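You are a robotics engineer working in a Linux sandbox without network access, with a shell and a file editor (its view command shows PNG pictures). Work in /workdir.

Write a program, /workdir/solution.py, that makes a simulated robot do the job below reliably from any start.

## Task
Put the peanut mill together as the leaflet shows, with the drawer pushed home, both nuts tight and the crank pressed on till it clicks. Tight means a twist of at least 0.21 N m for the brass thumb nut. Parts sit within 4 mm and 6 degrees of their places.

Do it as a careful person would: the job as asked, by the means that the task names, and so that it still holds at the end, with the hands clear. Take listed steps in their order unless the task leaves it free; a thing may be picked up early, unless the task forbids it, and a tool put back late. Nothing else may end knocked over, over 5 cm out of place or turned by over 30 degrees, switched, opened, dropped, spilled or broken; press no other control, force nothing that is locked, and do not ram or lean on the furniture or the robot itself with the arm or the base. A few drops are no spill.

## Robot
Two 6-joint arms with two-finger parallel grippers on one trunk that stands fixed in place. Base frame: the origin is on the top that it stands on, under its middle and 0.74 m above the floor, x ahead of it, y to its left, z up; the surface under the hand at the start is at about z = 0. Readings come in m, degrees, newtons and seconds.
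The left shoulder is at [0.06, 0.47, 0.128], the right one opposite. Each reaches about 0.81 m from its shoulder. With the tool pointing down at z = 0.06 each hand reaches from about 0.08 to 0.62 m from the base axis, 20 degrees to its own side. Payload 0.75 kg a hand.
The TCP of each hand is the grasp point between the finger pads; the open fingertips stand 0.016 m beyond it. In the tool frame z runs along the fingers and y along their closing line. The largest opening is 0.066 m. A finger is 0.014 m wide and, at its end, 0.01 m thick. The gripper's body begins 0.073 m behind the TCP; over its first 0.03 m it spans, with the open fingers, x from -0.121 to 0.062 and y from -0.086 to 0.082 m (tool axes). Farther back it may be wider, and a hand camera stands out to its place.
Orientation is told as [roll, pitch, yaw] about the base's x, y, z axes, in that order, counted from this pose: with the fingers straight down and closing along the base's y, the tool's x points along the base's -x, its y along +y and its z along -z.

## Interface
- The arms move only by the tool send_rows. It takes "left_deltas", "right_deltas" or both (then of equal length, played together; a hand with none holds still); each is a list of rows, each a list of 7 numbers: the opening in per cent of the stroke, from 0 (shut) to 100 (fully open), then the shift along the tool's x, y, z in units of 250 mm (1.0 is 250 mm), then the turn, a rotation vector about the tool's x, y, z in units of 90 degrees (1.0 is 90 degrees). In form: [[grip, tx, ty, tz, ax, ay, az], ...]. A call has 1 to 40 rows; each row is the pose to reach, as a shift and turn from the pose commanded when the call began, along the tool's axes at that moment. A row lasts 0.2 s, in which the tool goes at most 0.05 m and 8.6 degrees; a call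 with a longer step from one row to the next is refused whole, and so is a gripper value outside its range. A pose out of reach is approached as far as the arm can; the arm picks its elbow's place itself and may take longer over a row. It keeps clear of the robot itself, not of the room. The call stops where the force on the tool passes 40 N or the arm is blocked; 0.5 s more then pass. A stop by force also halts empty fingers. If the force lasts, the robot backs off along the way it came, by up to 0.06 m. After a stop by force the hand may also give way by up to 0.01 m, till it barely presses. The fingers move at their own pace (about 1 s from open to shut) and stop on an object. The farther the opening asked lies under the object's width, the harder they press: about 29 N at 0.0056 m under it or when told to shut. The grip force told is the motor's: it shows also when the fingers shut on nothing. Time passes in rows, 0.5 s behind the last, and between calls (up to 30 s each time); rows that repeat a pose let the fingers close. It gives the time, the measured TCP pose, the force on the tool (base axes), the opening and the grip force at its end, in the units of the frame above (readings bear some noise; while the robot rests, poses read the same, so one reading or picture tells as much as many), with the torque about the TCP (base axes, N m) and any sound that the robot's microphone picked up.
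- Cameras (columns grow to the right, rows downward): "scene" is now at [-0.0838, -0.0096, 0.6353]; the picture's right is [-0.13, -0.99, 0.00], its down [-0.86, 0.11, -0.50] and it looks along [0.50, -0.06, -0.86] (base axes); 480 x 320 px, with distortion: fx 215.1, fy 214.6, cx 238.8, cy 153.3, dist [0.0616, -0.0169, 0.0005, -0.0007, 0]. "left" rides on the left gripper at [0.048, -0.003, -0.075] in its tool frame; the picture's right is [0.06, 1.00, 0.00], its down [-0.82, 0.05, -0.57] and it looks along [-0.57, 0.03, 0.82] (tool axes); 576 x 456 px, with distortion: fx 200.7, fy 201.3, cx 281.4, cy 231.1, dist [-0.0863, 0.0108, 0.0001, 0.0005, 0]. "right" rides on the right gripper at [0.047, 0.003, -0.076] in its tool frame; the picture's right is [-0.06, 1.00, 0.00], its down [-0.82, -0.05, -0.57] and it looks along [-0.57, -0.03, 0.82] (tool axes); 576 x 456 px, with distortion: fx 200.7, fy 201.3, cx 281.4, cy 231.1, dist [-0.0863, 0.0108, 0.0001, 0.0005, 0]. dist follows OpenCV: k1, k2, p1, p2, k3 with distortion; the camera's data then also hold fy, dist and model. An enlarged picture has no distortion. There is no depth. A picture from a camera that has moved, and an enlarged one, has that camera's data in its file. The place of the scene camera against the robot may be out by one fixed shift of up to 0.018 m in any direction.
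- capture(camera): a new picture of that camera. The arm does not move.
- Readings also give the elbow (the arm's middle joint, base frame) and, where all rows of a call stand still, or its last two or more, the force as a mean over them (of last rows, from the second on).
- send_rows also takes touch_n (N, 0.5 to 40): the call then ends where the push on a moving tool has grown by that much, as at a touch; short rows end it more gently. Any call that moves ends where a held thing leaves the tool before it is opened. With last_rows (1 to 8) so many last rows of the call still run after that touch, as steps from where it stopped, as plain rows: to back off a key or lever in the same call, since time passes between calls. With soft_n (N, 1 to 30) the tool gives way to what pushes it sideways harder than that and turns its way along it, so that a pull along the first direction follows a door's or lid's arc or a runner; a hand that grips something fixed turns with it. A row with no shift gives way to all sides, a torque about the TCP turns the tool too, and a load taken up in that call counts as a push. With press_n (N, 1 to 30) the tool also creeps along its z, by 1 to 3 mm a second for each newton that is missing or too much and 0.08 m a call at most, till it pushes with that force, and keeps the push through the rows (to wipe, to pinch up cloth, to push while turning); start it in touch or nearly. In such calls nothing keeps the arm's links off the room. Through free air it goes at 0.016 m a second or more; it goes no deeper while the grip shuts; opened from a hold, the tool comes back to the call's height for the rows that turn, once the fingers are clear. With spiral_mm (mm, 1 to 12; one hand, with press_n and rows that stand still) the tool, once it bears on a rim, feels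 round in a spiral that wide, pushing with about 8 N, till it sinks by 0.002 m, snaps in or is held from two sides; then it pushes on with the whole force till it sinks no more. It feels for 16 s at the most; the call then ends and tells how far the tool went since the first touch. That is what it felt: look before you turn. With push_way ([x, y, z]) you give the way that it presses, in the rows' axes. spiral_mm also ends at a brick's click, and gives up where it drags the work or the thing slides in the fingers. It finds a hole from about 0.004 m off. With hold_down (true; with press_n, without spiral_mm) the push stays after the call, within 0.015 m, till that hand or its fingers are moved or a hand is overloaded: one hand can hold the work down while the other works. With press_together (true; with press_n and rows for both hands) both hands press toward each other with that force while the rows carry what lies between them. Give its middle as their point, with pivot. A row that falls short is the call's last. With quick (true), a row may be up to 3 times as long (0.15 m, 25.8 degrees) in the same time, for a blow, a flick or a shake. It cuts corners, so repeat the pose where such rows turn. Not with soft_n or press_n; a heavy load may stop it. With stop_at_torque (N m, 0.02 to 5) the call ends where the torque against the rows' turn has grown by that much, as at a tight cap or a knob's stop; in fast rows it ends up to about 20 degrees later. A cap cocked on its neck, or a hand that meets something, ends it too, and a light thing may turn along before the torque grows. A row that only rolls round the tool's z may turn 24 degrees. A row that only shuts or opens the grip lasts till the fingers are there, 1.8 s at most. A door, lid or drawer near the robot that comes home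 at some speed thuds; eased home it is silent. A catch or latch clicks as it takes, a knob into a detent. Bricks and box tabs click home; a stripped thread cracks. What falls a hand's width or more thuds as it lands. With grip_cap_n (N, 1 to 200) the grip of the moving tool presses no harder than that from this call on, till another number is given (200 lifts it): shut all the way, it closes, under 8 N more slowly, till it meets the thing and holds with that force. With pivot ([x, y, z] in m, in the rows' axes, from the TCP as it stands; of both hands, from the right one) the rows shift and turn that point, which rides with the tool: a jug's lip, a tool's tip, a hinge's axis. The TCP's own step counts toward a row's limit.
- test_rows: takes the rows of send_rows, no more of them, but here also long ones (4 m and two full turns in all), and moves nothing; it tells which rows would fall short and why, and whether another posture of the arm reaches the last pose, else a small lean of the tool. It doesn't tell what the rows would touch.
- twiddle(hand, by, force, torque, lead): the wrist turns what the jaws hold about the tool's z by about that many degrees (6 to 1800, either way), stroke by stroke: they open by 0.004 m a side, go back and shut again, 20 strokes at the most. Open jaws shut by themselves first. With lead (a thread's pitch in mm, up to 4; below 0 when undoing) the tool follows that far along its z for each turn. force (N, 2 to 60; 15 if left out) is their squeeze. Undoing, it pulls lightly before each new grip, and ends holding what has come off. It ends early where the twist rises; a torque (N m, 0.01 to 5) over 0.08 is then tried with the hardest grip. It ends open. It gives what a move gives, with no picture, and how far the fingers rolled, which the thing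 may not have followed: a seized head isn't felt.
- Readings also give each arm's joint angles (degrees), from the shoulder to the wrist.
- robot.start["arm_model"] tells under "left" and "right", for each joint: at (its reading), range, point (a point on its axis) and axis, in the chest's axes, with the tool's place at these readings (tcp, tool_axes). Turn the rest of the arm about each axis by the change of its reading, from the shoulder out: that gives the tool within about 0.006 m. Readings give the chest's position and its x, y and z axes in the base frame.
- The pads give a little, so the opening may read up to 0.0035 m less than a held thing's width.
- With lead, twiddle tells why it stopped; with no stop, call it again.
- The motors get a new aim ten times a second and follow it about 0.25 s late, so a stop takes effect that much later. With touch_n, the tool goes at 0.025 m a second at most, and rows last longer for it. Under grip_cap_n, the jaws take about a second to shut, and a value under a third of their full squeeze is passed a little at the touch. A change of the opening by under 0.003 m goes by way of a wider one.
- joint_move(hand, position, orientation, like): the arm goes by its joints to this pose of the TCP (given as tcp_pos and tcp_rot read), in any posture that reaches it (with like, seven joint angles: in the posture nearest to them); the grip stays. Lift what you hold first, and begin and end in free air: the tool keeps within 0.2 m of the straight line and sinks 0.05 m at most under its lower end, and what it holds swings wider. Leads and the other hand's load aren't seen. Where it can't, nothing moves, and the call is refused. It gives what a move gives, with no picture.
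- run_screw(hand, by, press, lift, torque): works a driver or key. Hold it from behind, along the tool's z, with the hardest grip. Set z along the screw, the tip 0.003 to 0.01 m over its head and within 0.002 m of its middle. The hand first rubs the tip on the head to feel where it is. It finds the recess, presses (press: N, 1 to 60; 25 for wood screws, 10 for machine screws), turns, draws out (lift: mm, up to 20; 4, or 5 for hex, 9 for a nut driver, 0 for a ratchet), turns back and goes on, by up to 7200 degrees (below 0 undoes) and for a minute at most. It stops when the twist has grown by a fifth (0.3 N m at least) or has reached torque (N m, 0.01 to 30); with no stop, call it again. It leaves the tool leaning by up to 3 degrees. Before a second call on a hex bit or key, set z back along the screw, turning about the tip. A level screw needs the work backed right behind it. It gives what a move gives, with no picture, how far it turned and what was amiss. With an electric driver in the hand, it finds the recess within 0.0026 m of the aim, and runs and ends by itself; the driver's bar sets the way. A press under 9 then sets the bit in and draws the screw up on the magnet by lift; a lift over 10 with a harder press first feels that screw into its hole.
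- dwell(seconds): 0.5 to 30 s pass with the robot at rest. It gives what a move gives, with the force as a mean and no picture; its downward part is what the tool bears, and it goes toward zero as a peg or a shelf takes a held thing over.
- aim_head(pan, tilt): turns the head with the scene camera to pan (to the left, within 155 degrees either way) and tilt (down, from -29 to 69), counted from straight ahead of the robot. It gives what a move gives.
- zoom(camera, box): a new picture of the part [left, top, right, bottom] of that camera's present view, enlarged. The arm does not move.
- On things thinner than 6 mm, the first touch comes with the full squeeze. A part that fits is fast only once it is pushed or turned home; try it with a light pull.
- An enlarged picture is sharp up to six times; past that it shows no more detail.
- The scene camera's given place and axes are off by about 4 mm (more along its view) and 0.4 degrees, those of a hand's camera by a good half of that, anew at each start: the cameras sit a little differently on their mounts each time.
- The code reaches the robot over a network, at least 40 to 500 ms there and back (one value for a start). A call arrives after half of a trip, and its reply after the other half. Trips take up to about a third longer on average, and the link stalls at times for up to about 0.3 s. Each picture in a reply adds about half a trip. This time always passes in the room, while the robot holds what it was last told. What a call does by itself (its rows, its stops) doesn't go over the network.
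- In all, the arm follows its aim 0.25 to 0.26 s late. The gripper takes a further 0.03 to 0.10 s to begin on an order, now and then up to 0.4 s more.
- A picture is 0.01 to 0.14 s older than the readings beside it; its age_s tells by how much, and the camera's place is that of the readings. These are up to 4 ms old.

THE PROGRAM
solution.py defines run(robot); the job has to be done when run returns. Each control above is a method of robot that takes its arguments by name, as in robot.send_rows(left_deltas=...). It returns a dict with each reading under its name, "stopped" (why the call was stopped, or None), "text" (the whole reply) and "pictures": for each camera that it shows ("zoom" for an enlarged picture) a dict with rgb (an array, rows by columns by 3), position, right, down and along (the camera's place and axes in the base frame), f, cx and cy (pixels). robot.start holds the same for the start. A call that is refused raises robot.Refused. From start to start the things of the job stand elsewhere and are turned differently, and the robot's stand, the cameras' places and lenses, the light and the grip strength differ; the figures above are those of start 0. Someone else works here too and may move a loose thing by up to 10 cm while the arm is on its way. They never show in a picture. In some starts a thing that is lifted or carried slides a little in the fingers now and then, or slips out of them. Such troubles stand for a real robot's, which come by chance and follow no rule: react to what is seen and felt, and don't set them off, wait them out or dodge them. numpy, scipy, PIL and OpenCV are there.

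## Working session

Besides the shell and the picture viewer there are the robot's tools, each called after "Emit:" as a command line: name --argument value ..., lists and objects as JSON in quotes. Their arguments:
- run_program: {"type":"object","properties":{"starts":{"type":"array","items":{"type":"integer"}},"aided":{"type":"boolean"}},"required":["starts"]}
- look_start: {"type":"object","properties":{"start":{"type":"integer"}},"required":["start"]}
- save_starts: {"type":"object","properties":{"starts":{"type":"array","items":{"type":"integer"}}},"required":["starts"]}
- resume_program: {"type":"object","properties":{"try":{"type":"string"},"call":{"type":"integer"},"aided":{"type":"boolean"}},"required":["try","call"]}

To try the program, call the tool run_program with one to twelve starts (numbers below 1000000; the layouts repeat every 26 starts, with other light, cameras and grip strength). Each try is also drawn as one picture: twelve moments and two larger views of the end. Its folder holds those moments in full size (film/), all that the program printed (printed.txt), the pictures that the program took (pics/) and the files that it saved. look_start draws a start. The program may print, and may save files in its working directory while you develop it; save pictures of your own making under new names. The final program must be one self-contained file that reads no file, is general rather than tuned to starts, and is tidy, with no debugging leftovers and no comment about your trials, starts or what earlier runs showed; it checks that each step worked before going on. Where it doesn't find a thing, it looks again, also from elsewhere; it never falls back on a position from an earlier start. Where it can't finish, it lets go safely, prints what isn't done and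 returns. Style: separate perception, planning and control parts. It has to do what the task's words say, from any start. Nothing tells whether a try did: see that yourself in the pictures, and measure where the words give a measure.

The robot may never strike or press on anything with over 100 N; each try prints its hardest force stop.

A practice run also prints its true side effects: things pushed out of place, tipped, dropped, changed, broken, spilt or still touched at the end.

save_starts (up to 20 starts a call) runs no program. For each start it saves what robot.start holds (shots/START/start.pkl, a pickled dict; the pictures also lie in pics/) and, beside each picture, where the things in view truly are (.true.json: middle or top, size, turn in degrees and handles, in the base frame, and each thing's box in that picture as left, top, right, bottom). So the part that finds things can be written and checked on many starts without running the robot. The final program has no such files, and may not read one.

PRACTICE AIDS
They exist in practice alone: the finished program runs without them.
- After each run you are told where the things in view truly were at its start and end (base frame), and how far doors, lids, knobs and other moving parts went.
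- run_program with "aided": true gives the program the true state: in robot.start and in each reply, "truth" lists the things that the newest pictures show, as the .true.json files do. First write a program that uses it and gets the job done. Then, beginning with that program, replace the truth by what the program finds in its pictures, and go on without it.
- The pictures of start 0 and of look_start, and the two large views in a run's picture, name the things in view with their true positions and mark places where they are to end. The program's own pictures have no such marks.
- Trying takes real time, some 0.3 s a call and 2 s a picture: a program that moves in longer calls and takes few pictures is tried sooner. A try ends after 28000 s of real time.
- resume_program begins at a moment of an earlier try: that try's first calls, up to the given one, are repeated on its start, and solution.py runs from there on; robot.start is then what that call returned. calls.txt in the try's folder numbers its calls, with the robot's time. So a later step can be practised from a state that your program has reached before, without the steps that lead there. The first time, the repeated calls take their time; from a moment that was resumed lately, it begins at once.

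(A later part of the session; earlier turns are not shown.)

```bash
cd /workdir/dev; cat sight.py kin.py plan.py
```

```text
# ----------------------------------------------------------------------------
# Perception: taking pictures and measuring the parts in them
# ----------------------------------------------------------------------------
SURE, LIKELY, POSSIBLE = 0.68, 0.5, 0.42
NUDGED, SLIPPED, ROCKED = spread((8, 8, 1), 1.0, 8), spread(4, 5, 5), spread(0.7, 1, 1)
FINEST_PIXEL = 0.3 * MM
SEARCH_ORDER = {"body": "left", "cover": "right", "ring": "right", "crank": "right", "hopper": "right",
                "drawer": "left", "near nut": "left", "far nut": "left", "spindle": "right"}
TABLE_HALVES = {"left": (vec(-0.04, -0.06), vec(0.35, 0.42)), "right": (vec(-0.04, -0.42), vec(0.35, 0.06))}


def own_half_first(name):
    return sorted(HANDS, key=lambda half: half != SEARCH_ORDER[name])


class Sight:
    def __init__(self, link):
        self.link, self.belief = link, link.belief
        self.lenses = {camera: View(picture) for camera, picture in link.robot.start["pictures"].items()}
        self.belief.put("scene camera", self.lenses["scene"].pose, spread(9, 0.45, 0.45))
        for hand in HANDS:
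            self.belief.put(hand + " camera", self.lenses[hand].pose, spread(2.3, 0.25, 0.25), hand)

    def thing(self, name):
        solids = gripper(self.link.gap(name)) if name in HANDS else SHAPES[name].solids
        return Thing(solids, self.belief.pose(name))

    def things(self, *without):
        names = [name for name in SHAPES if self.belief.knows(name)] + list(HANDS)
        return [self.thing(name) for name in names if name not in without]

    def picture(self, camera, points, margin=0.0):
        """An enlarged picture that shows the points, with that margin (m) around them."""
        lens = self.lenses[camera]
        lens.pose = self.belief.pose(camera + " camera")
        around = np.concatenate([points + margin * way for way in (*np.eye(3), *-np.eye(3))])
        uv = np.clip(lens.project(around), 0, lens.size)
        low, high = uv.min(0), uv.max(0)
        finest = lens.f[0] * FINEST_PIXEL / np.linalg.norm(points.mean(0) - lens.pose.p)
        half = lens.size / 2 * np.clip(max(*(high - low) / lens.size, finest), 1 / 6, 0.95)
        middle = np.clip((low + high) / 2, half, lens.size - half)
        reply = self.link.call("zoom", camera=camera, box=[float(v) for v in (*(middle - half), *(middle + half))])
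        view = View(reply["pictures"]["zoom"], camera + " camera")
        if camera in HANDS:
            tool = view.pose * self.belief.nominal[view.camera].inv()
            angles = self.link.chains[camera].inverse(tool, self.belief.angles[camera])
            if angles is not None:
                self.belief.read_joints(camera, angles)
        view.pose = self.belief.pose(view.camera)
        return view

    def measure(self, view, name, slack=None, least=POSSIBLE):
        """Fit a thing in the view and take that in. If it is not where it should be, allow it `slack`.

        A hand stands for its own fingers. Returns whether the thing was seen.
        """
        view.pose = self.belief.pose(view.camera)
        thing = Thing(fingertips(self.link.gap(name)), self.belief.pose(name)) if name in HANDS else self.thing(name)
        others, prior = self.things(name), self.belief.doubt(name, view.camera)
        fit, moved = hunt_pose(view, thing, prior, others), False
        if fit.support < SURE and slack is not None:
            wide = hunt_pose(view, thing, prior + slack, others)
            if wide.support > fit.support + 0.08:
                fit, moved = wide, True
        if fit.support < least or fit.count < 20:
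            return False
        if moved:
            self.belief.loosen(name, slack)
        self.belief.absorb(name, view.camera, fit)
        return True

    def survey(self, camera, area):
        low, high = area
        corners = [(x, y, z) for x in (low[0], high[0]) for y in (low[1], high[1]) for z in (0, 0.06)]
        return self.picture(camera, np.array(corners))

    def take_stock(self, camera, names, halves=HANDS):
        """Confirm the things at their places or search those halves of the table. Returns the ones not found."""
        views = {half: self.survey(camera, TABLE_HALVES[half]) for half in halves}
        missing = [name for name in names if not (self.belief.knows(name) and any(
            self.measure(view, name, least=SURE - 0.1) for view in views.values()))]
        for name in missing:
            if name != "body":
                self.belief.forget(name)
        return [name for name in missing if not any(
            self.find(views[half], name, TABLE_HALVES[half])
            for half in own_half_first(name) if half in halves)]

    def find(self, view, name, area):
        """Search the area of the table for a part and take in where it stands. Returns whether it was found."""
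        view.pose = self.belief.pose(view.camera)
        shape, standing_around = SHAPES[name], self.things(name, *HANDS) + [Thing(POLE, Pose())]
        for merit, thing in search_standing(view, shape, area, self.things(name)):
            if merit > LIKELY and not is_covered(thing, standing_around):
                standing = upright(np.r_[thing.pose.p[:2], shape.stands_at], thing.pose.yaw)
                self.belief.put(name, standing, spread((15, 15, 0.5 if name == "body" else 2), 0.15, 5))
                self.measure(view, name)
                return True
        return False

    def suspects(self, name, half):
        """The ways in which a fallen part may lie on that half of the table, grouped by spot, the best first."""
        area, standing_around = TABLE_HALVES[half], self.things(name, *HANDS) + [Thing(POLE, Pose())]
        candidates = fallen_candidates(self.survey("scene", area), SHAPES[name], area, self.things(name))
        groups = []
        for _, thing in best_first(candidates):
            near = [group for group in groups if np.linalg.norm((group[0].middle - thing.middle)[:2]) < 30 * MM]
            if near:
                near[0].append(thing)
            else:
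                groups.append([thing])
        return [group[:16] for group in groups if not is_covered(group[0], standing_around)]

    def tell_apart(self, hand, name, suspects):
        """Look closely and take in the best of the suspects, if it is the part. Upright ones are preferred."""
        view = self.picture(hand, np.concatenate([thing.cloud(0.02) for thing in suspects]), 15 * MM)
        fits = [hunt_pose(view, thing, ASKEW, self.things(name)) for thing in suspects]
        best = max(fits, key=lambda fit: fit.support * (fit.count >= 40) + 0.04 * (fit.pose.lean < 10))
        if best.support > LIKELY + 0.1:
            self.belief.put(name, best.pose, spread(5, 4, 4))
            return self.measure(view, name)
        return False
# ----------------------------------------------------------------------------
# Planning: arm kinematics
# ----------------------------------------------------------------------------
class Chain:
    """Forward and inverse kinematics of one arm, in the base frame, with six joint angles in radians."""

    MOVING = [0, 1, 3, 4, 5, 6]

    def __init__(self, start, hand):
        model = start["arm_model"][hand]
        chest = Pose(start["chest position"], Rotation.from_matrix(np.array(start["chest axes"]).T).as_matrix())
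        self.rest = np.radians(model["at"])[self.MOVING]
        self.limits = np.radians(model["range"])[self.MOVING]
        self.points = chest(np.array(model["point"])[self.MOVING])
        self.axes = unit(np.array(model["axis"])[self.MOVING] @ chest.R.T)
        self.tool = chest * Pose(model["tcp"], Rotation.from_matrix(np.array(model["tool_axes"]).T).as_matrix())
        self.shoulder = self.points[1]

    def links(self, q):
        """The tool's pose and each joint's point and axis."""
        R, p = np.eye(3), np.zeros(3)
        points, axes = np.zeros((6, 3)), np.zeros((6, 3))
        for j, angle in enumerate(q - self.rest):
            points[j], axes[j] = R @ self.points[j] + p, R @ self.axes[j]
            R = R @ rot(angle * self.axes[j])
            p = points[j] - R @ self.points[j]
        return Pose(p, R) * self.tool, points, axes

    def forward(self, q):
        return self.links(q)[0]

    def natural(self, pose):
        """The joint angles that give the pose with the elbow up and the forearm not rolled over, or None."""
        wrist = pose.p - 0.2 * pose.R[:, 2] - self.shoulder
        q = np.radians([0, 0, 90, 0, 70, 0])
        q[0] = np.arctan2(wrist[1], wrist[0]) * np.sign(self.axes[0, 2])
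        tool, _, axes = self.links(q)
        q[5] = rotvec_of(rot_between(pose.R[:, 2], tool.R[:, 2]) @ pose.R @ tool.R.T) @ axes[5]
        return self.inverse(pose, q)

    def inverse(self, pose, q):
        """The joint angles nearest to q that give the pose, or None."""
        scale = vec(1, 1, 1, 0.2, 0.2, 0.2)
        low, high = np.minimum(self.limits[:, 0] + 0.02, q - 0.005), np.maximum(self.limits[:, 1] - 0.02, q + 0.005)
        for _ in range(40):
            tool, points, axes = self.links(q)
            error = pose.minus(tool) * scale
            if np.linalg.norm(error) < 1e-6:
                return q if np.all((q > low) & (q < high)) else None
            J = (np.hstack([np.cross(axes, tool.p - points), axes]) * scale).T
            step = np.linalg.solve(J.T @ J + 1e-6 * np.eye(6), J.T @ error)
            q = q + step * min(1.0, 0.4 / np.abs(step).max())
        return None


def read_pose(readings, hand):
    turn = Rotation.from_euler("xyz", readings[hand + "_tcp_rot"], degrees=True).as_matrix()
    return Pose(readings[hand + "_tcp_pos"], turn @ TOOL_DOWN)
# ----------------------------------------------------------------------------
# Planning: paths, clearance and grasps
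# ----------------------------------------------------------------------------
ROW_TIME = 0.2
SAG_ROOM = 18 * MM
AWKWARD = 12.0
SHARED_AREA = vec(0.06, -0.06), vec(0.16, 0.06)
PINCH = vec(2.5, 0, 9) * MM
DETOURS = [(0.0, 1), (0.07, 1), (0.07, 0), (0.14, 1), (0.14, 0)]


def tool_axes(azimuth, lean=0.0, roll=0.0):
    """Fingers that point down and lean toward the azimuth; with no roll the camera is on the low side."""
    return about(EZ, azimuth) @ about(EY, -lean) @ TOOL_DOWN @ about(EZ, roll)


def cheapest(options):
    return min(options, key=lambda option: option[0])


def bearing(source, target):
    return np.degrees(np.arctan2(target[1] - source[1], target[0] - source[0]))


def straight_path(chain, q, goal, speed, goal_angles=None):
    """Joint angles, one set for each row, that take the tool along a straight line and ease in and out."""
    start = chain.forward(q)
    end = chain.inverse(goal, q) if goal_angles is None else goal_angles
    if end is None:
        raise Trouble("a pose is out of reach")
    length = max(np.linalg.norm(goal.p - start.p), 0.2 * np.abs(end - q).max())
    count = int(1.3 * length / (speed * ROW_TIME)) + 2
    path = []
    for t in np.arange(1, count + 1) / count:
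        share = 0.4 * t + 0.3 * (1 - np.cos(np.pi * t))
        between = q + share * (end - q)
        R = chain.forward(between).R
        along = unit(start.R[:, 2] + share * (goal.R[:, 2] - start.R[:, 2]))
        angles = chain.inverse(Pose(start.p + share * (goal.p - start.p), rot_between(R[:, 2], along) @ R), between)
        path.append(between if angles is None or np.abs(angles - between).max() > 0.8 else angles)
    return path


def path_through(chain, q, stops):
    """Joint angles from the first stop, which lies near q, through the others; None if one is out of reach."""
    angles = [chain.inverse(stops[0], q)] + [chain.natural(stop) for stop in stops[1:]]
    if any(stop is None for stop in angles):
        return None
    path = angles[:1]
    for stop, end in zip(stops[1:], angles[1:]):
        path += straight_path(chain, path[-1], stop, 0.13, end)
    return path


class Planner:
    """Judges poses of a hand against the arm's reach and against everything that is known to stand around."""

    def __init__(self, sight):
        self.sight, self.belief, self.chains = sight, sight.belief, sight.link.chains
        feet = [Thing(ARM_FOOT, Pose(chain.shoulder * vec(1, 1, 0))) for chain in self.chains.values()]
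        self.fixtures = np.concatenate([thing.cloud(10 * MM) for thing in (Thing(POLE, Pose()), *feet)])

    def obstacles(self, *without):
        return np.concatenate([self.fixtures] + [thing.cloud(8 * MM) for thing in self.sight.things(*without)])

    @staticmethod
    def clearance(solids, pose, obstacles):
        """How far the solids at that pose stay from the points, up to 30 mm."""
        local, room = pose.inv()(obstacles).T.copy(), 30 * MM
        for solid in solids:
            low, high = solid.corners.min(0)[:, None] - room, solid.corners.max(0)[:, None] + room
            room = solid.distance(local[:, np.all((local > low) & (local < high), 0)].T).min(initial=room)
        return room

    def strain(self, hand, pose):
        """A cost that grows toward the limits of the arm's reach and toward a straight wrist."""
        q = self.chains[hand].natural(pose)
        if q is None:
            return np.inf
        elbow, forearm, wrist, roll = np.abs(np.degrees(q[2:]))
        excess = vec((55 - elbow) / 15, (elbow - 150) / 15, (forearm - 60) / 30, (22 - wrist) / 10, (roll - 150) / 10)
        return np.sum(np.maximum(excess, 0) ** 2)

    def cost(self, hand, poses, gap, obstacles):
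        """How awkward it is for the hand to take these poses. The fingers may come closer than the rest of it."""
        solids, total = gripper(gap), 0.0
        for pose in poses:
            heights = [pose(solid.corners)[:, 2].min() for solid in solids]
            room = min(self.clearance(solids[:2], pose, obstacles) + 8 * MM, 3 * min(heights[:2]) + 5 * MM,
                       self.clearance(solids[2:], pose, obstacles), min(heights[2:]) - 15 * MM)
            total += self.strain(hand, pose) + (max(0.0, 20 * MM - room) / (7 * MM)) ** 2
        return total

    def viewpoint(self, hand, point):
        """A pose from which the hand's camera looks down at the point."""
        shoulder = self.chains[hand].shoulder
        azimuth, back = bearing(shoulder, point), min(np.linalg.norm((point - shoulder)[:2]) - 0.2, 0.06)
        return Pose(point * vec(1, 1, 0) + about(EZ, azimuth) @ vec(-back, 0, 0.19), tool_axes(azimuth, 5))

    def grasp_cost(self, hand, grasp, part, obstacles):
        tool = part * grasp.tool
        return grasp.penalty + self.cost(hand, [tool, backed_off(tool, grasp.standoff)], grasp.opening, obstacles)

    def best_grasp(self, hand, name, part, later_cost=lambda grasp: 0.0):
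        """The cost of the least awkward way to take the part at that pose, and that way."""
        obstacles = self.obstacles(hand, name)
        return cheapest((later_cost(grasp) + self.grasp_cost(hand, grasp, part, obstacles), grasp)
                        for grasp in grasps_for(name))

    def bare_spots(self, name):
        """Spots of the table that both hands reach and where there is room for a part, each after its drawback."""
        (x0, y0), (x1, y1) = SHARED_AREA
        view, obstacles = self.sight.survey("scene", SHARED_AREA), self.obstacles(name, *HANDS)
        disc, spots = level_steps(np.linspace(-22, 22, 7) * MM)[:, :3], []
        for spot in (Pose((x, y, 0)) for x in np.arange(x0, x1, 0.01) for y in np.arange(y0, y1, 0.015)):
            room = np.linalg.norm(obstacles[obstacles[:, 2] < 0.06, :2] - spot.p[:2], axis=1).min()
            bare = view.has_colour(view.project(spot(disc)), WALNUT).mean()
            spots.append((max(0.0, 55 * MM - room) / (5 * MM) + 30 * (1 - bare) + abs(spot.p[1]) / (7 * MM), spot))
        return sorted(spots, key=lambda pair: pair[0])[:5]

    def meeting_place(self, name, giver, taker):
        """The spot at which one hand puts a part down for the other, and the giver's azimuth there."""
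        options = []
        for drawback, spot in self.bare_spots(name):
            (giving, grasp), (taking, _) = (self.best_grasp(hand, name, spot) for hand in (giver, taker))
            options.append((drawback + giving + taking, spot, bearing(grasp.tool.R[:, 0], (0, 0))))
        return cheapest(options)[1:]

    def way_to_right(self, name):
        """The hand and the grasp with which to stand a fallen part up, and the pose in which to put it down."""
        part, spots, options = self.belief.pose(name), self.bare_spots(name)[:3], []
        obstacles = self.obstacles(name, *HANDS)
        ways = [(self.grasp_cost(hand, grasp, part, obstacles), hand, grasp, attitude)
                for hand in HANDS for grasp, attitude in righting_grasps(name, part)]
        for taking, hand, grasp, attitude in sorted(ways, key=lambda way: way[0])[:5]:
            standing = resting(SHAPES[name].solids, attitude).pose
            for place in (upright(spot.p, yaw) * standing for _, spot in spots for yaw in range(0, 360, 20)):
                options.append((taking + self.grasp_cost(hand, grasp, place, obstacles), hand, grasp, place))
        cost, *way = cheapest(options)
        if cost > 2 * AWKWARD:
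            raise Trouble(f"the {name} has fallen where it cannot be taken")
        return way

    def drawer_pitch(self, hand, tool_in_drawer):
        """The least awkward pitch at which to bring in the drawer, held in that way, and its cost."""
        mill, obstacles = self.belief.pose("body"), self.obstacles(hand, "drawer")
        front = [Block(solid.cloud(10 * MM) / MM, UNKNOWN) for solid in (DRAWER[0], DRAWER[-1])]
        rated = []
        for pitch in (0, 15, 28, 40):
            poses = [mill * drawer_entry(level, pitch) for level in vec(10, 0, -10, -18, -26) * MM]
            room = min(self.clearance(front, pose, self.fixtures) for pose in poses)
            holding = self.cost(hand, [pose * tool_in_drawer for pose in poses[::2]], 0.0, obstacles)
            rated.append((pitch / 20 + (max(0.0, 10 * MM - room) / (3 * MM)) ** 2 + holding, pitch))
        return min(rated)

    def way_to_push(self, hand, short):
        """The least awkward side, azimuth and lean at which to push the drawer that last stretch."""
        mill, obstacles = self.belief.pose("body"), self.obstacles(hand, "drawer")
        ways = [(side, azimuth, lean) for side in (1, -1) for azimuth in (0, -15, 15, 30) for lean in (20, 10, 0, -10)]
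        return min(ways, key=lambda way: (20 - way[2]) / 40 + self.cost(
            hand, [mill * drawer_push(distance, *way) for distance in (short + 8 * MM, short / 2, 0)], 0.0, obstacles))

    def route(self, hand, goal, gap, load=None):
        """Joint angles that take the hand up and across to a place over the goal, clear of everything."""
        chain, q = self.chains[hand], self.belief.angles[hand] + self.belief.joint_error(hand)
        start = chain.forward(q)
        solids, obstacles = gripper(gap), self.obstacles(hand, load)
        if load is not None:
            solids = solids + [Block(start.inv()(self.sight.thing(load).cloud(20 * MM)) / MM, UNKNOWN)]
        roomiest = (-np.inf, None)
        for detour, turn_early in DETOURS:
            for height in min(start.p[2], goal.p[2]) + np.r_[-1, np.arange(0, 0.25, 0.015)]:
                stops = [Pose(np.r_[pose.p[:2], max(pose.p[2], height)], pose.R)
                         for pose in (start, goal.shifted(SAG_ROOM * EZ))]
                if detour:
                    stops.insert(1, Pose((stops[0].p + stops[1].p) / 2 + detour * EX, stops[turn_early].R))
                across = path_through(chain, q, stops)
                if across is None:
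                    break
                rooms = [self.clearance(solids, chain.forward(angles), obstacles) for angles in across]
                path = (straight_path(chain, q, stops[0], 0.1) if stops[0].p[2] > start.p[2] else []) + across[1:]
                if min(rooms) >= max(4 * MM, min(25 * MM, rooms[0] - 3 * MM, rooms[-1] - 3 * MM)):
                    return path
                if min(rooms) > roomiest[0] + 1 * MM:
                    roomiest = min(rooms), path
        if roomiest[0] < 4 * MM:
            raise Trouble(f"there is no free way for the {hand} hand")
        return roomiest[1]
```

```bash
cd /workdir/dev; cat parts.py link.py arm.py
```

```text
# ----------------------------------------------------------------------------
# Planning: how each part is held and where it goes
# ----------------------------------------------------------------------------
@dataclass
class Grasp:
    """A hand's pose in the part's frame, the opening to come with, and how wide the part is there."""
    tool: Pose
    opening: float
    width: float
    standoff: float
    penalty: float = 0.0


@dataclass
class Seat:
    """A part's place in the mill's frame, and its way there.

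    It is brought to the level `hover`, has to find its way at each of the `entries`, and runs along its `guides`.
    """
    place: Pose
    hover: float
    entries: tuple
    guides: tuple


def seat_at(place, hover, entries, guides=()):
    return Seat(Pose(vec(*place) * MM), hover * MM, tuple(vec(*entries) * MM), guides)


SEATS = {"drawer": seat_at((-56.1, 0, 14), 10, [0]),
         "ring": seat_at((0, 0, 74), 99, [81.1]),
         "spindle": seat_at((0, 0, 76), 143, [125.2], ["ring"]),
         "hopper": seat_at((0, 0, 96), 212, [110]),
         "near nut": seat_at((0, STUD_Y, 100.3), 128, [110], ["hopper"]),
         "far nut": seat_at((0, -STUD_Y, 100.3), 128, [110], ["hopper"]),
         "cover": seat_at((0, 0, 145), 212, [194, 178], ["hopper", "spindle"]),
         "crank": seat_at((0, 0, 178), 212, [194], ["cover", "spindle"])}
MOUTH, SLOT_HEIGHT, DRAWER_BACK = -55 * MM, 47 * MM, vec(97, 0, 40) * MM


def pinching(point, axes, pinch=PINCH):
    """The tool's pose that has the middle of its pads at the point (mm)."""
    return Pose(vec(*point) * MM - axes @ pinch, axes)


def grasps_for(name):
    """The ways to take a part that stands upright."""
    circle = range(0, 360, 15)
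    if name == "drawer":
        return [Grasp(pinching((22, side * 38.3, 30), tool_axes(0, lean)), 30 * MM, 3.4 * MM, 50 * MM,
                      0.3 * (side < 0) + lean / 60) for side in (1, -1) for lean in (0, 12, 24)]
    if name == "ring":
        return [Grasp(pinching((0, 0, 19), tool_axes(turn, 25)), FULL_GAP, 56 * MM, 45 * MM) for turn in circle]
    if name == "spindle":
        return [Grasp(pinching((0, 0, 58), tool_axes(turn, 30)), 50 * MM, 18 * MM, 55 * MM) for turn in circle]
    if name == "hopper":
        return [Grasp(pinching(about(EZ, turn) @ vec(-41, 0, 44), tool_axes(turn, 16, -90)), 28 * MM, 6 * MM,
                      50 * MM) for turn in circle]
    if name == "cover":
        return [Grasp(pinching((0, 0, 21.5), tool_axes(turn, 30)), 56 * MM, 30 * MM, 45 * MM) for turn in circle]
    if name == "crank":
        return [Grasp(pinching((0, 0, 13), tool_axes(90, 20)), 50 * MM, 25.8 * MM, 45 * MM)]
    return [nut_grasp(turn) for turn in circle]


def nut_grasp(turn):
    return Grasp(pinching((0, 0, 15), tool_axes(turn), PINCH * EZ), 48 * MM, 27.6 * MM, 45 * MM)


def righting_grasps(name, part):
    """The ways to take the spindle or a nut that has fallen over, each with the attitude in which to put it down.

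    The fingers close along a level line and swing about it. A nut needs less than a right angle: it tips the rest.
    """
    usual, up = grasps_for(name)[0], part.R[2]
    middle, swing = (vec(0, 0, 58), 110) if name == "spindle" else (vec(0, 0, 12), 77)
    floor = Thing(SHAPES[name].solids, part).cloud(5 * MM)[:, 2].min()
    point = middle + up * max(0.0, 13 - (part(middle * MM)[2] - floor) / MM)
    turns = range(0, 360, 45) if part.lean > 160 else [bearing(up, (0, 0))]
    return [(Grasp(pinching(point, tool_axes(turn, part.lean - back, roll)), usual.width + 18 * MM, usual.width, 45 * MM),
             about(EY, max(0.0, part.lean - swing)) @ about(EZ, -turn))
            for turn in turns for back, roll in ((22, 0), (32, 0), (35, 180), (45, 180))]


def backed_off(tool, distance):
    return tool.shifted(-distance * tool.R[:, 2])


def tool_for(place, tool_in_part, azimuth=None):
    """The tool's pose that puts the part at the place; a round part is turned so as to give the azimuth."""
    tool = place * tool_in_part
    if azimuth is None:
        return tool
    turn = about(place.R[:, 2], azimuth - bearing(tool.R[:, 0], (0, 0)))
    return Pose(place.p + turn @ (tool.p - place.p), turn @ tool.R)


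def drawer_entry(level, pitch):
    """The drawer's pose in the mill's frame with the top of its back that far outside the mouth.

    It enters with its knob raised by `pitch` degrees, which clears the pole, and is level once it is well inside.
    """
    tilt = np.radians(pitch) * np.clip(1 + level / (26 * MM), 0, 1)
    height = DRAWER_BACK[2] * np.cos(tilt)
    slack = SLOT_HEIGHT - height + min(level, 0) * np.tan(tilt)
    back = vec(MOUTH - level, 0, SEATS["drawer"].place.p[2] + min(slack / 2, 3.2 * MM) + height)
    return Pose(back, rot(tilt * EY)) * Pose(-DRAWER_BACK)


def drawer_push(short, side, azimuth, lean):
    """The shut hand's pose in the mill's frame at the drawer's front, with the drawer that far short of home.

    It bears on one side of the knob. It has the given lean near the pole, and leans back as it nears the mill.
    """
    axes = tool_axes(azimuth, np.interp(short, (5 * MM, 50 * MM), (20, lean)))
    return SEATS["drawer"].place.shifted(-short * EX) * pinching((-16.6, side * 26, 38), axes)


def level_of(name, pose):
    """How far a part at that pose in the mill's frame has come along its way in; the level falls as it goes."""
    return MOUTH - pose(DRAWER_BACK)[0] if name == "drawer" else pose.p[2]


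def fallen(name, pose):
    """Where a part ends if it leaves the fingers at that pose in the mill's frame and is over its place."""
    return pose if name == "drawer" else Pose(np.r_[pose.p[:2], SEATS[name].place.p[2]], pose.R)


def off_line(name, pose):
    """How far a part at that pose in the mill's frame is beside its way in."""
    return np.linalg.norm(np.delete(pose.p - SEATS[name].place.p, 0 if name == "drawer" else 2))
# ----------------------------------------------------------------------------
# Control: the link to the robot
# ----------------------------------------------------------------------------
class Link:
    """Makes the robot's calls and passes the newest joint readings on to the belief."""

    def __init__(self, robot):
        self.robot, self.readings, self.sounds = robot, robot.start, ""
        self.chains = {hand: Chain(robot.start, hand) for hand in HANDS}
        self.belief = Belief(self.chains, {hand: self._angles(hand) for hand in HANDS})

    def _angles(self, hand):
        """The joint readings, refined by the finer reading of the tool's pose."""
        rough = np.radians(self.readings[hand + "_joint angles"])[Chain.MOVING]
        fine = self.chains[hand].inverse(read_pose(self.readings, hand), rough)
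        return rough if fine is None or np.abs(fine - rough).max() > 0.05 else fine

    def call(self, name, **arguments):
        try:
            reply = getattr(self.robot, name)(**arguments)
        except self.robot.Refused as refusal:
            raise Trouble(f"the robot refused a call: {refusal}") from refusal
        if "clock" in reply:
            self.readings = reply
            self.sounds += "".join(line for line in reply["text"].splitlines() if line.startswith("heard"))
            for hand in HANDS:
                self.belief.read_joints(hand, self._angles(hand))
        return reply

    @property
    def has_clicked(self):
        return "snap" in self.sounds or "click" in self.sounds

    def gap(self, hand):
        return self.readings[hand + "_finger_gap"]
# ----------------------------------------------------------------------------
# Control: moving an arm
# ----------------------------------------------------------------------------
FULL_GAP = 66 * MM
TREMOR = np.radians(0.16)
ROLL_STEP = 23.0


def dead_band(chain, q):
    """How far a command has to lead each joint before it moves; the shoulder's grows with the load on it."""
    points = chain.links(q)[1]
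    return np.radians([0.31, 0.05 + 1.5 * np.linalg.norm((points[4] - points[1])[:2]), 0.45, 0.18, 0.18, 0.23])


class Friction:
    """Learns each soft joint's sag and the size of its dead band from moves in free air (a Kalman filter)."""

    def __init__(self):
        self.sag, self.scale = np.zeros(6), np.ones(6)
        self.P = np.array([np.diag([np.radians(0.4), 0.2]) ** 2] * 6)

    def loosen(self, sag, scale=0.0):
        self.P[:, 0, 0] += np.radians(sag) ** 2
        self.P[:, 1, 1] += scale ** 2

    def learn(self, lead, sense, band):
        """Take in by how much the command leads the joints at the end of a move."""
        surprise = lead - self.sag - sense * band * self.scale
        H, noise = np.c_[np.ones(6), sense * band], (TREMOR + band * (1 - np.abs(sense))) ** 2
        if np.any(surprise ** 2 > 16 * (np.einsum("ja,jab,jb->j", H, self.P, H) + noise)):
            self.loosen(np.degrees(surprise))
        PH = np.einsum("jab,jb->ja", self.P, H)
        gain = PH / (np.sum(H * PH, 1) + noise)[:, None]
        self.scale = np.clip(self.scale + gain[:, 1] * surprise, 0.5, 1.8)
        self.sag = self.sag + gain[:, 0] * surprise
        self.P -= gain[:, :, None] * PH[:, None, :]


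class Arm:
    """One arm. Poses given to it are true ones: it allows for the joints' offsets and for their friction."""

    def __init__(self, link, hand):
        self.link, self.hand = link, hand
        self.belief, self.chain = link.belief, link.chains[hand]
        self.friction, self.sense = Friction(), np.zeros(6)
        self.aim = self.angles.copy()
        self.opening = FULL_GAP

    @property
    def angles(self):
        return self.belief.angles[self.hand]

    @property
    def true_angles(self):
        return self.angles + self.belief.joint_error(self.hand)

    @property
    def pose(self):
        return self.belief.pose(self.hand)

    @property
    def gap(self):
        return self.link.gap(self.hand)

    @property
    def squeeze(self):
        return self.link.readings[self.hand + "_grip_force"]

    def send(self, poses, openings=None, **options):
        """Send rows, given as poses relative to the commanded pose."""
        grips = np.clip(100 * np.array(openings or [self.opening] * len(poses)) / FULL_GAP, 0, 100)
        rows = [np.r_[grip, pose.p / 0.25, rotvec_of(pose.R) / (np.pi / 2)].tolist() for grip, pose in zip(grips, poses)]
        return self.link.call("send_rows", **{self.hand + "_deltas": rows}, **options)

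    def set_opening(self, opening):
        self.opening = opening
        self.friction.loosen(0.15)
        return self.send([Pose()] * 2)

    def lead(self, q):
        return self.friction.sag + self.sense * self.friction.scale * dead_band(self.chain, q)

    def forget_aim(self):
        """A stop sets the command to the measured pose."""
        self.friction.loosen(0.3)
        self.aim = self.angles.copy()

    def check(self, reply):
        if reply["stopped"]:
            self.forget_aim()
            raise Trouble(f"the {self.hand} arm was stopped: {reply['stopped']}")

    def follow(self, path, touching=False, **options):
        """Go through the true joint angles of the path."""
        targets = np.array(path) - self.belief.joint_error(self.hand)
        before, commands = self.angles.copy(), []
        for previous, target in zip([before, *targets], targets):
            self.sense = np.clip(self.sense + (target - previous) / (0.4 * TREMOR), -1, 1)
            commands.append(target + self.lead(target))
        commands = self._subdivided(commands) + commands[-1:]
        for first in range(0, len(commands), 40):
            part, origin = commands[first:first + 40], self.chain.forward(self.aim).inv()
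            reply = self.send([origin * self.chain.forward(q) for q in part], **options)
            self.aim = part[-1]
            self.check(reply)
        moved = np.linalg.norm(self.angles - before)
        self.friction.loosen(0.9 * moved, 0.06 * moved)
        if not touching:
            self.friction.learn(self.aim - self.angles, self.sense, dead_band(self.chain, self.angles))
        return reply

    def _subdivided(self, commands):
        """The commands with more put between them where a step would be too long for one row."""
        result = []
        for a, b in zip([self.aim, *commands], commands):
            step = self.chain.forward(b).minus(self.chain.forward(a))
            pieces = int(max(np.linalg.norm(step[:3]) / 0.042, np.linalg.norm(step[3:]) / 0.13)) + 1
            result += list(np.linspace(a, b, pieces + 1)[1:])
        return result

    def glide(self, *goals, speed=0.04, touching=False):
        """Move the tool in straight lines through the goals, at about that many metres a second."""
        path = [self.true_angles]
        for goal in goals:
            path += straight_path(self.chain, path[-1], goal, speed)
        return self.follow(path[1:], touching)

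    def miss(self, goal, point=(0, 0, 0)):
        """How far a point of the tool is from its place (m), a turn counting by its effect at 40 mm."""
        pose = self.pose
        return np.hypot(np.linalg.norm(pose(point) - goal(point)), 0.04 * np.linalg.norm(goal.minus(pose)[3:]))

    def settle(self, goal, tolerance=1.6 * MM, speed=0.04):
        """Move to a pose in free air and correct it a few times."""
        for _ in range(3):
            if self.miss(goal) > tolerance:
                self.glide(goal, speed=speed)

    def roll(self, pose, *steps):
        """Aim at the pose and roll the wrist by each (degrees, opening) of the steps, the fingers moving first.

        Rolling shakes the other joints' friction loose, so their commands get no lead.
        """
        q = self.chain.inverse(pose, self.true_angles)
        if q is None:
            raise Trouble("a pose is out of reach")
        self.sense, free = np.zeros(6), steps[-1][1] > self.gap or len(steps) > 1
        start = np.r_[(q - self.belief.joint_error(self.hand) + self.lead(q))[:5], self.aim[5]]
        shift = self.chain.forward(self.aim).inv() * self.chain.forward(start)
        rows, openings, turned = [Pose()], [steps[0][1]], 0.0
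        for degrees, self.opening in steps:
            angles = np.linspace(turned, turned + degrees, int(np.ceil(abs(degrees) / ROLL_STEP)) + 1)
            rows += [shift * Pose(R=about(EZ, angle)) for angle in (*angles, angles[-1])]
            openings += [self.opening] * (len(angles) + 1)
            turned = angles[-1]
        reply = self.send(rows, openings)
        way = np.sign(self.chain.links(start)[2][5] @ self.chain.forward(start).R[:, 2])
        self.aim = start + np.eye(6)[5] * way * np.radians(turned)
        self.check(reply)
        if free:
            lead = np.r_[(self.aim - self.angles)[:5], self.friction.sag[5]]
            self.friction.loosen(0.1)
            self.friction.learn(lead, self.sense, dead_band(self.chain, q))

    def twist_until(self, torque, degrees):
        """Shut the fingers and roll the wrist, by so many degrees at most. Returns whether it met that torque."""
        angles, self.opening = np.linspace(0, degrees, int(degrees / 7) + 2), 0.0
        reply = self.send([Pose(R=about(EZ, angle)) for angle in (0, *angles)], stop_at_torque=torque)
        if reply["stopped"]:
            self.forget_aim()
        else:
            self.aim = self.chain.inverse(self.chain.forward(self.aim) * Pose(R=about(EZ, degrees)), self.angles)
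        return "torque" in (reply["stopped"] or "")
```

```bash
cd /workdir/dev; cat job.py
```

```text
# ----------------------------------------------------------------------------
# The job
# ----------------------------------------------------------------------------
TRIES = 7
STROKE, FREE_STROKES, MOST_STROKES = 64.0, 34, 70
THREAD_START, DESCENT, TIGHT = 108 * MM, 1.25 * MM * STROKE / 360, 0.22
CAN_BE_RIGHTED = ("spindle", "near nut", "far nut")
SEEN_FROM_ABOVE = ("drawer", "hopper", "cover", "crank")
REST = {"left": Pose((0.30, 0.40, 0.24), tool_axes(-15)), "right": Pose((0.30, -0.36, 0.24), tool_axes(25))}
OVERVIEW = {"left": Pose((0.20, 0.22, 0.25), tool_axes(-50)), "right": Pose((0.20, -0.22, 0.25), tool_axes(50))}


class Job:
    def __init__(self, robot):
        self.link = Link(robot)
        self.belief = self.link.belief
        self.sight = Sight(self.link)
        self.planner = Planner(self.sight)
        self.arms = {hand: Arm(self.link, hand) for hand in HANDS}
        self.grasp, self.taken_from = None, None
        self.calibrated, self.done = set(), []

    # Looking ----------------------------------------------------------------
    def survey(self, needed):
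        """Find the mill and the loose parts from above. For what is needed, look again and through the hands."""
        loose = [name for name in SEARCH_ORDER if name not in self.done and not self.is_held(name)]
        missing = self.sight.take_stock("scene", loose)
        if missing:
            for hand in HANDS:
                self.rest(hand)
            missing = self.sight.take_stock("scene", missing)
        for hand in HANDS:
            if {"body", needed} & set(missing) and self.load(hand) is None:
                self.travel(hand, OVERVIEW[hand])
                missing = self.sight.take_stock(hand, missing, [hand])
                self.rest(hand)
        if "body" in missing:
            raise Trouble("the mill is not to be seen")

    def inspect(self, name):
        """Find out from close by how a part lies that may have fallen over."""
        self.belief.forget(name)
        for half in own_half_first(name):
            for hand in HANDS:
                self.rest(hand)
            for suspects in self.sight.suspects(name, half)[:4]:
                self.use(half)
                self.travel(half, self.planner.viewpoint(half, suspects[0].middle))
                if self.sight.tell_apart(half, name, suspects):
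                    return
        raise Trouble(f"the {name} is not to be seen")

    def calibrate(self, hand):
        """Show the mill and the fingers to the hand's camera."""
        self.travel(hand, self.planner.viewpoint(hand, self.belief.pose("body").p))
        tips = self.belief.pose(hand)([(0, y, z) for y in (-0.045, 0.045) for z in (0, 0.02)])
        view = self.sight.picture(hand, np.r_[self.sight.thing("body").cloud(0.05), tips], 15 * MM)
        if not (self.sight.measure(view, hand) and self.sight.measure(view, "body", NUDGED)):
            raise Trouble("the mill is not where it was")

    def look_at(self, hand, name, slack=NUDGED):
        view = self.sight.picture(hand, self.sight.thing(name).cloud(0.02), 14 * MM)
        if not self.sight.measure(view, name, slack):
            raise Trouble(f"the {name} is not where it was")

    def look_at_work(self, hand, name):
        """Measure the held part against the mill, from the hand and, where it shows, from above."""
        seat, seen = SEATS[name], set()
        target = seat.place.p * vec(1, 1, 0)
        around = self.belief.pose("body")([target + vec(x, y, 73) * MM for x in (-50, 50) for y in (-50, 50)])
        points = np.r_[self.sight.thing(name).cloud(0.02), around]
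        for camera in (hand, "scene") if name in SEEN_FROM_ABOVE else (hand,):
            if camera == "scene":
                points = np.r_[points, self.sight.thing("body").cloud(0.05)]
            view = self.sight.picture(camera, points, 8 * MM)
            for part, slack in (("body", NUDGED), *((guide, ROCKED) for guide in seat.guides), (name, SLIPPED)):
                if self.sight.measure(view, part, slack):
                    seen.add(part)
        if name not in seen or len(seen) < 2:
            raise Trouble(f"the mill or the {name} is not to be seen")

    def check_seated(self, hand, name):
        """Look whether the part sits in its place; in case of doubt look from above as well."""
        seat = self.belief.pose("body") * SEATS[name].place
        self.belief.put(name, Pose(seat.p, self.belief.pose("body").R @ self.squared(name)), spread(1.2, 1.5, 2), "body")
        for camera in (hand, "scene"):
            view = self.sight.picture(camera, self.sight.thing(name).cloud(0.02), 30 * MM if camera == hand else 0.07)
            self.sight.measure(view, "body")
            if self.sight.measure(view, name, SLIPPED) and self.is_seated(name):
                return
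            self.rest(hand)
        raise Trouble(f"the {name} does not sit in its place")

    # What is known ----------------------------------------------------------
    def load(self, hand):
        return next((name for name in SEATS if self.belief.parent.get(name) == hand), None)

    def is_held(self, name):
        return self.belief.parent.get(name) in HANDS

    def holding(self, hand, name):
        """The tool's pose in the frame of the part that it holds."""
        return self.belief.pose(name).inv() * self.belief.pose(hand)

    def in_mill(self, name):
        return self.belief.pose("body").inv() * self.belief.pose(name)

    def level(self, name):
        return level_of(name, self.in_mill(name))

    def squared(self, name):
        """The nearest turn in the mill's frame at which the part fits its place."""
        yaw, period = self.in_mill(name).yaw, SHAPES[name].period
        return about(EZ, yaw - wrap(yaw, period) if period else yaw)

    def is_seated(self, name):
        miss = self.in_mill(name).minus(Pose(SEATS[name].place.p, self.squared(name)))
        return np.linalg.norm(miss[:3]) < 3.4 * MM and np.linalg.norm(miss[3:]) < np.radians(5)

    def has_entered(self, name):
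        """Whether the part has been let go somewhere along its way in."""
        return (not self.is_held(name) and off_line(name, self.in_mill(name)) < 6 * MM
                and self.level(name) < SEATS[name].entries[-1] + 1 * MM)

    # Moving -----------------------------------------------------------------
    def travel(self, hand, goal):
        arm = self.arms[hand]
        arm.follow(self.planner.route(hand, goal, max(arm.gap, arm.opening), self.load(hand)))
        arm.glide(goal, speed=0.07)

    def at_rest(self, hand):
        return np.linalg.norm(self.arms[hand].pose.p - REST[hand].p) < 0.05

    def rest(self, hand):
        if not self.at_rest(hand):
            self.travel(hand, REST[hand])

    def use(self, hand):
        """Get the other hand out of the way, and this one ready for work."""
        self.rest(HANDS[hand == "left"])
        if hand not in self.calibrated:
            self.calibrate(hand)
            self.calibrated.add(hand)

    def reach(self, hand, name, grasp):
        """Put the open fingers around a part."""
        arm = self.arms[hand]
        self.grasp, arm.opening = grasp, grasp.opening
        self.travel(hand, backed_off(self.belief.pose(name) * grasp.tool, grasp.standoff))
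        self.look_at(hand, name)
        arm.settle(backed_off(self.belief.pose(name) * grasp.tool, 0.6 * grasp.standoff), 3 * MM)
        self.look_at(hand, name)
        arm.settle(self.belief.pose(name) * grasp.tool, speed=0.03)

    def is_gripping(self, hand):
        return abs(self.arms[hand].gap - self.grasp.width) < 2.6 * MM

    def lift(self, hand, name, grasp):
        arm = self.arms[hand]
        self.reach(hand, name, grasp)
        arm.set_opening(0.0)
        if not self.is_gripping(hand):
            raise Trouble(f"the {name} is not in the fingers")
        if self.belief.parent[name] is None:
            self.taken_from = self.belief.pose(name)
        self.belief.put(name, self.belief.pose(name), spread(1.5, 2, 2), hand)
        arm.glide(arm.pose.shifted(30 * MM * EZ))

    def pick(self, hand, name, later_cost=lambda grasp: 0.0):
        """Lift a part in the least awkward way, unless the hand has it already."""
        if self.load(hand) != name:
            self.lift(hand, name, self.planner.best_grasp(hand, name, self.belief.pose(name), later_cost)[1])

    def release(self, hand, name, onto=None):
        arm, grasp = self.arms[hand], self.grasp
        self.belief.put(name, self.belief.pose(name), spread(1.5, 1.5, 2), onto)
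        arm.set_opening(min(grasp.opening, grasp.width + 16 * MM))
        arm.glide(backed_off(arm.pose, grasp.standoff), speed=0.05)

    def put_down(self, hand, name, spot, azimuth=None):
        arm = self.arms[hand]

        def tool(lift):
            return tool_for(spot.shifted(lift * EZ), self.holding(hand, name), azimuth)

        self.travel(hand, tool(14 * MM))
        self.look_at(hand, name, SLIPPED)
        for lift in vec(2, -2, -5, -8) * MM:
            arm.glide(tool(lift), speed=0.015, touching=True)
            if arm.pose.p[2] - tool(lift).p[2] > 1.5 * MM and lift < 0:
                break
        self.release(hand, name)

    def able_hand(self, name, liked):
        """The hand that holds the part or reaches it; the liked one if both do."""
        if self.is_held(name):
            return self.belief.parent[name]
        return min(HANDS, key=lambda hand: self.planner.best_grasp(hand, name, self.belief.pose(name))[0]
                   - AWKWARD * (hand == liked))

    def hand_over(self, name, taker):
        """Get a hand ready to take a part. If it lies too far off, the other hand puts it down within reach."""
        giver = self.able_hand(name, taker)
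        if giver != taker:
            self.use(giver)
            spot, azimuth = self.planner.meeting_place(name, giver, taker)
            self.pick(giver, name)
            self.put_down(giver, name, spot, azimuth)
        self.use(taker)

    def retrieve(self, name):
        """Find a part that has fallen, and stand it up again if it lies."""
        for _ in range(4):
            self.inspect(name)
            if self.belief.pose(name).lean < 35 or name not in CAN_BE_RIGHTED:
                return
            hand, grasp, place = self.planner.way_to_right(name)
            self.use(hand)
            self.lift(hand, name, grasp)
            self.put_down(hand, name, place)
        raise Trouble(f"the {name} does not stand")

    # Fitting ----------------------------------------------------------------
    def aiming(self, hand, name, azimuth):
        """A function for the tool's pose that has the held part upright over its seat, at a given level."""
        seat = SEATS[name]

        def tool(level, aside=(0, 0)):
            middle = self.in_mill("spindle")(EZ * 0.11) if "spindle" in seat.guides else seat.place.p
            place = self.belief.pose("body") * Pose(np.r_[middle[:2] + aside, level])
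            return tool_for(place, self.holding(hand, name), azimuth)

        return tool

    def bring(self, hand, name, azimuth=None):
        """Take a part and hold it over its seat. Returns the function that aims it."""
        seat, mill = SEATS[name], self.belief.pose("body")
        if azimuth is None and not SHAPES[name].period:
            azimuth = bearing(self.arms[hand].chain.shoulder, mill(seat.place.p))
        self.pick(hand, name, lambda grasp: 0.0 if azimuth is not None else sum(self.planner.strain(
            hand, (mill * seat.place).shifted(EZ * lift) * grasp.tool) for lift in (0, 0.23 - seat.place.p[2])))
        tool = self.aiming(hand, name, azimuth)
        self.travel(hand, tool(seat.hover))
        self.look_at_work(hand, name)
        return tool

    def line_up(self, hand, name, tool, entry):
        """Bring the held part to just above the level at which it has to find its way."""
        arm = self.arms[hand]
        if self.level(name) > entry + 30 * MM:
            arm.glide(tool(entry + 20 * MM), speed=0.05)
        arm.glide(tool(min(self.level(name), entry + 16 * MM)), tool(entry + 5 * MM), speed=0.03)
        self.look_at_work(hand, name)

    def feed(self, hand, name, tool, goal, enough=3.5 * MM):
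        """Feed the held part in to that level. Where it catches, look again and feel around for the way."""
        arm = self.arms[hand]
        for radius in vec(0, 1.3, 2.0, 2.0, 2.8, 0) * MM:
            if radius:
                level = self.level(name) - 3 * MM
                circle = [radius * vec(np.cos(a), np.sin(a)) for a in np.linspace(0, 2 * np.pi, 9)]
                arm.glide(*[tool(level, aside) for aside in ((0, 0), *circle, (0, 0))], speed=0.01, touching=True)
            while self.level(name) > goal + enough:
                aim = max(goal, self.level(name) - 12 * MM)
                arm.glide(tool(self.level(name) - 1 * MM), tool(aim), speed=0.02, touching=True)
                if aim == goal or self.level(name) > aim + 3.5 * MM:
                    break
            self.look_at_work(hand, name)
            if self.level(name) < goal + enough:
                return
        way_out = np.linspace(self.level(name), SEATS[name].hover, 6)
        arm.glide(*[tool(level) for level in way_out], speed=0.03, touching=True)
        raise Trouble(f"the {name} does not find its way")

    # The steps --------------------------------------------------------------
    def fit_drawer(self, name, hand="left"):
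        self.use(hand)
        if not self.has_entered(name):
            self.insert_drawer(hand, name)
        self.push_drawer_home(hand, name)
        self.check_seated(hand, name)

    def insert_drawer(self, hand, name):
        arm, hover = self.arms[hand], SEATS[name].hover
        self.pick(hand, name, lambda grasp: self.planner.drawer_pitch(hand, grasp.tool)[0])
        pitch = self.planner.drawer_pitch(hand, self.holding(hand, name))[1]

        def tool(level, aside=(0, 0)):
            return self.belief.pose("body") * drawer_entry(level, pitch).shifted((0, *aside)) * self.holding(hand, name)

        self.travel(hand, tool(hover, (0, 20 * MM)))
        self.look_at_work(hand, name)
        arm.settle(tool(hover))
        self.look_at_work(hand, name)
        arm.settle(tool(4 * MM))
        self.feed(hand, name, tool, -12 * MM)
        self.feed(hand, name, tool, -50 * MM)
        arm.glide(tool(self.level(name), (0, -3.5 * MM)), speed=0.015, touching=True)
        self.release(hand, name, "body")

    def push_drawer_home(self, hand, name):
        """Push against the drawer's front with the fingers shut."""
        arm, home = self.arms[hand], SEATS[name].place

        def short():
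            return home.p[0] - self.in_mill(name).p[0]

        def tool(distance):
            return self.belief.pose("body") * drawer_push(distance, *way)

        way = self.planner.way_to_push(hand, short())
        arm.set_opening(0.0)
        self.travel(hand, tool(short() + 8 * MM).shifted(30 * MM * EZ))
        self.look_at(hand, name, SLIPPED)
        arm.settle(tool(short() + 7 * MM), 2 * MM)
        for distance in (short() / 2, 4 * MM, -12 * MM):
            arm.glide(tool(distance), speed=0.015, touching=True)
        self.belief.put(name, self.belief.pose("body") * home, SLIPPED, "body")
        arm.glide(tool(10 * MM))
        arm.glide(tool(10 * MM).shifted(45 * MM * EZ), speed=0.08)
        arm.set_opening(FULL_GAP)

    def stack(self, name):
        """Take a part and lower it onto the mill."""
        hand = self.able_hand(name, "right")
        self.use(hand)
        seat, tool = SEATS[name], self.bring(hand, name)
        for entry in seat.entries:
            if self.level(name) > entry + 7 * MM:
                self.line_up(hand, name, tool, entry)
            if entry > seat.place.p[2] + 10 * MM:
                self.feed(hand, name, tool, entry - 6 * MM)
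        self.feed(hand, name, tool, seat.place.p[2] - 1.5 * MM)
        self.release(hand, name, "body")
        self.check_seated(hand, name)

    def fit_nut(self, name):
        side = np.sign(SEATS[name].place.p[1])
        hand, inward = "left" if side > 0 else "right", self.belief.pose("body").yaw - 90 * side
        if self.has_entered(name):
            self.use(hand)
            self.reach(hand, name, nut_grasp(inward - self.belief.pose(name).yaw))
        else:
            self.hand_over(name, hand)
            tool = self.bring(hand, name, inward + STROKE / 2)
            self.line_up(hand, name, tool, SEATS[name].entries[0])
            self.feed(hand, name, tool, THREAD_START - 2.5 * MM, enough=3.6 * MM)
        self.screw(hand, name, side)
        self.release(hand, name, "body")
        self.check_seated(hand, name)

    def screw(self, hand, name, side):
        """Run the nut down in strokes that keep the fingers off the hopper, and prove that it is tight."""
        arm, seat = self.arms[hand], SEATS[name].place
        loose, light = self.grasp.width + 7 * MM, self.grasp.width - 3 * MM

        def tool(strokes):
            height = max(seat.p[2], THREAD_START - strokes * DESCENT)
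            return self.belief.pose("body") * Pose(np.r_[seat.p[:2], height]) * nut_grasp(-90 * side).tool

        def back(azimuth=STROKE / 2):
            return -wrap(bearing(tool(0).R[:, 0], (0, 0)) + azimuth - bearing(arm.pose.R[:, 0], (0, 0))), loose

        made = 1 if self.load(hand) else max(1, round((THREAD_START - self.level(name)) / DESCENT))
        if self.load(hand):
            arm.roll(tool(0).shifted(-1.5 * MM * EZ), (STROKE, 0.0))
        self.belief.put(name, self.belief.pose("body") * seat.shifted(4 * MM * EZ), spread((0.5, 0.5, 4), 1, 2), "body")
        for strokes in range(min(made, FREE_STROKES - 3), FREE_STROKES, 3):
            arm.roll(tool(strokes + 1), back(), *[(STROKE, light), (-STROKE, loose)] * 3)
        proofs = 0
        for _ in range(FREE_STROKES, MOST_STROKES):
            proofs = proofs + 1 if arm.twist_until(TIGHT, STROKE) else 0
            if not self.is_gripping(hand):
                raise Trouble(f"the {name} has left its stud")
            arm.roll(tool(FREE_STROKES), back(STROKE / 2 if proofs < 2 else 0))
            if proofs == 2:
                return
        raise Trouble(f"the {name} does not get tight")

    def fit_crank(self, name, hand="right"):
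        self.use(hand)
        if not self.link.has_clicked:
            self.press_crank(hand, name)
        self.check_seated(hand, name)

    def press_crank(self, hand, name):
        arm, seat = self.arms[hand], SEATS[name]
        tool = self.bring(hand, name)
        self.line_up(hand, name, tool, seat.entries[0])
        self.feed(hand, name, tool, seat.entries[0] - 6 * MM)
        for beyond in vec(-2, 2, 5, 8, 12, 16) * MM:
            if not self.link.has_clicked:
                arm.glide(tool(seat.place.p[2] - beyond), speed=0.015, touching=True)
        arm.glide(tool(self.level(name) + 0.5 * MM), speed=0.015, touching=True)
        if not self.link.has_clicked:
            raise Trouble("the crank does not click")
        self.release(hand, name, "body")

    # The whole job ----------------------------------------------------------
    def recover(self, name, may_have_fallen):
        """Get the empty hands clear after a step has failed, and find out where things are."""
        for hand, arm in self.arms.items():
            if self.load(hand) and not self.is_gripping(hand):
                self.belief.put(name, self.belief.pose("body") * fallen(name, self.in_mill(name)), SLIPPED, "body")
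                may_have_fallen = True
            if self.load(hand):
                self.look_at(hand, name, 9 * SLIPPED)
            elif not self.at_rest(hand):
                arm.set_opening(max(arm.opening, min(arm.gap + 12 * MM, FULL_GAP)))
                if arm.pose.p[2] < 0.22:
                    arm.glide(backed_off(arm.pose, 30 * MM))
                self.rest(hand)
        if self.belief.knows(name) and not self.is_held(name) and off_line(name, self.in_mill(name)) > 12 * MM:
            self.belief.forget(name)
        self.locate(name, may_have_fallen)

    def locate(self, name, may_have_fallen=False):
        self.survey(name)
        if not self.belief.knows(name) or (may_have_fallen and self.belief.parent[name] is None):
            self.retrieve(name)

    def attempt(self, step, name):
        for attempt in range(TRIES):
            try:
                if attempt:
                    self.recover(name, may_have_fallen=attempt % 3 == 0)
                elif not self.belief.knows(name):
                    self.locate(name)
                return step(name)
            except Trouble:
                if attempt == TRIES - 1:
                    raise

    def clear_away(self):
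        """Put back what a hand still holds, and get the hands clear."""
        for hand, arm in self.arms.items():
            for _ in range(2):
                with suppress(Trouble):
                    if self.load(hand) and self.is_gripping(hand):
                        self.put_down(hand, self.load(hand), self.taken_from)
            with suppress(Trouble):
                if arm.squeeze > 3:
                    arm.set_opening(min(arm.gap + 12 * MM, FULL_GAP))
                self.rest(hand)

    def assemble(self):
        steps = {"drawer": self.fit_drawer, "ring": self.stack, "spindle": self.stack, "hopper": self.stack,
                 "near nut": self.fit_nut, "far nut": self.fit_nut, "cover": self.stack, "crank": self.fit_crank}
        try:
            for name, step in steps.items():
                self.attempt(step, name)
                self.done.append(name)
                self.link.sounds = ""
            print("The mill is put together.")
        except Trouble as trouble:
            print(f"Stopped, because {trouble}. Not fitted:", ", ".join(name for name in steps if name not in self.done))
        finally:
            self.clear_away()


def run(robot):
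    Job(robot).assemble()
```

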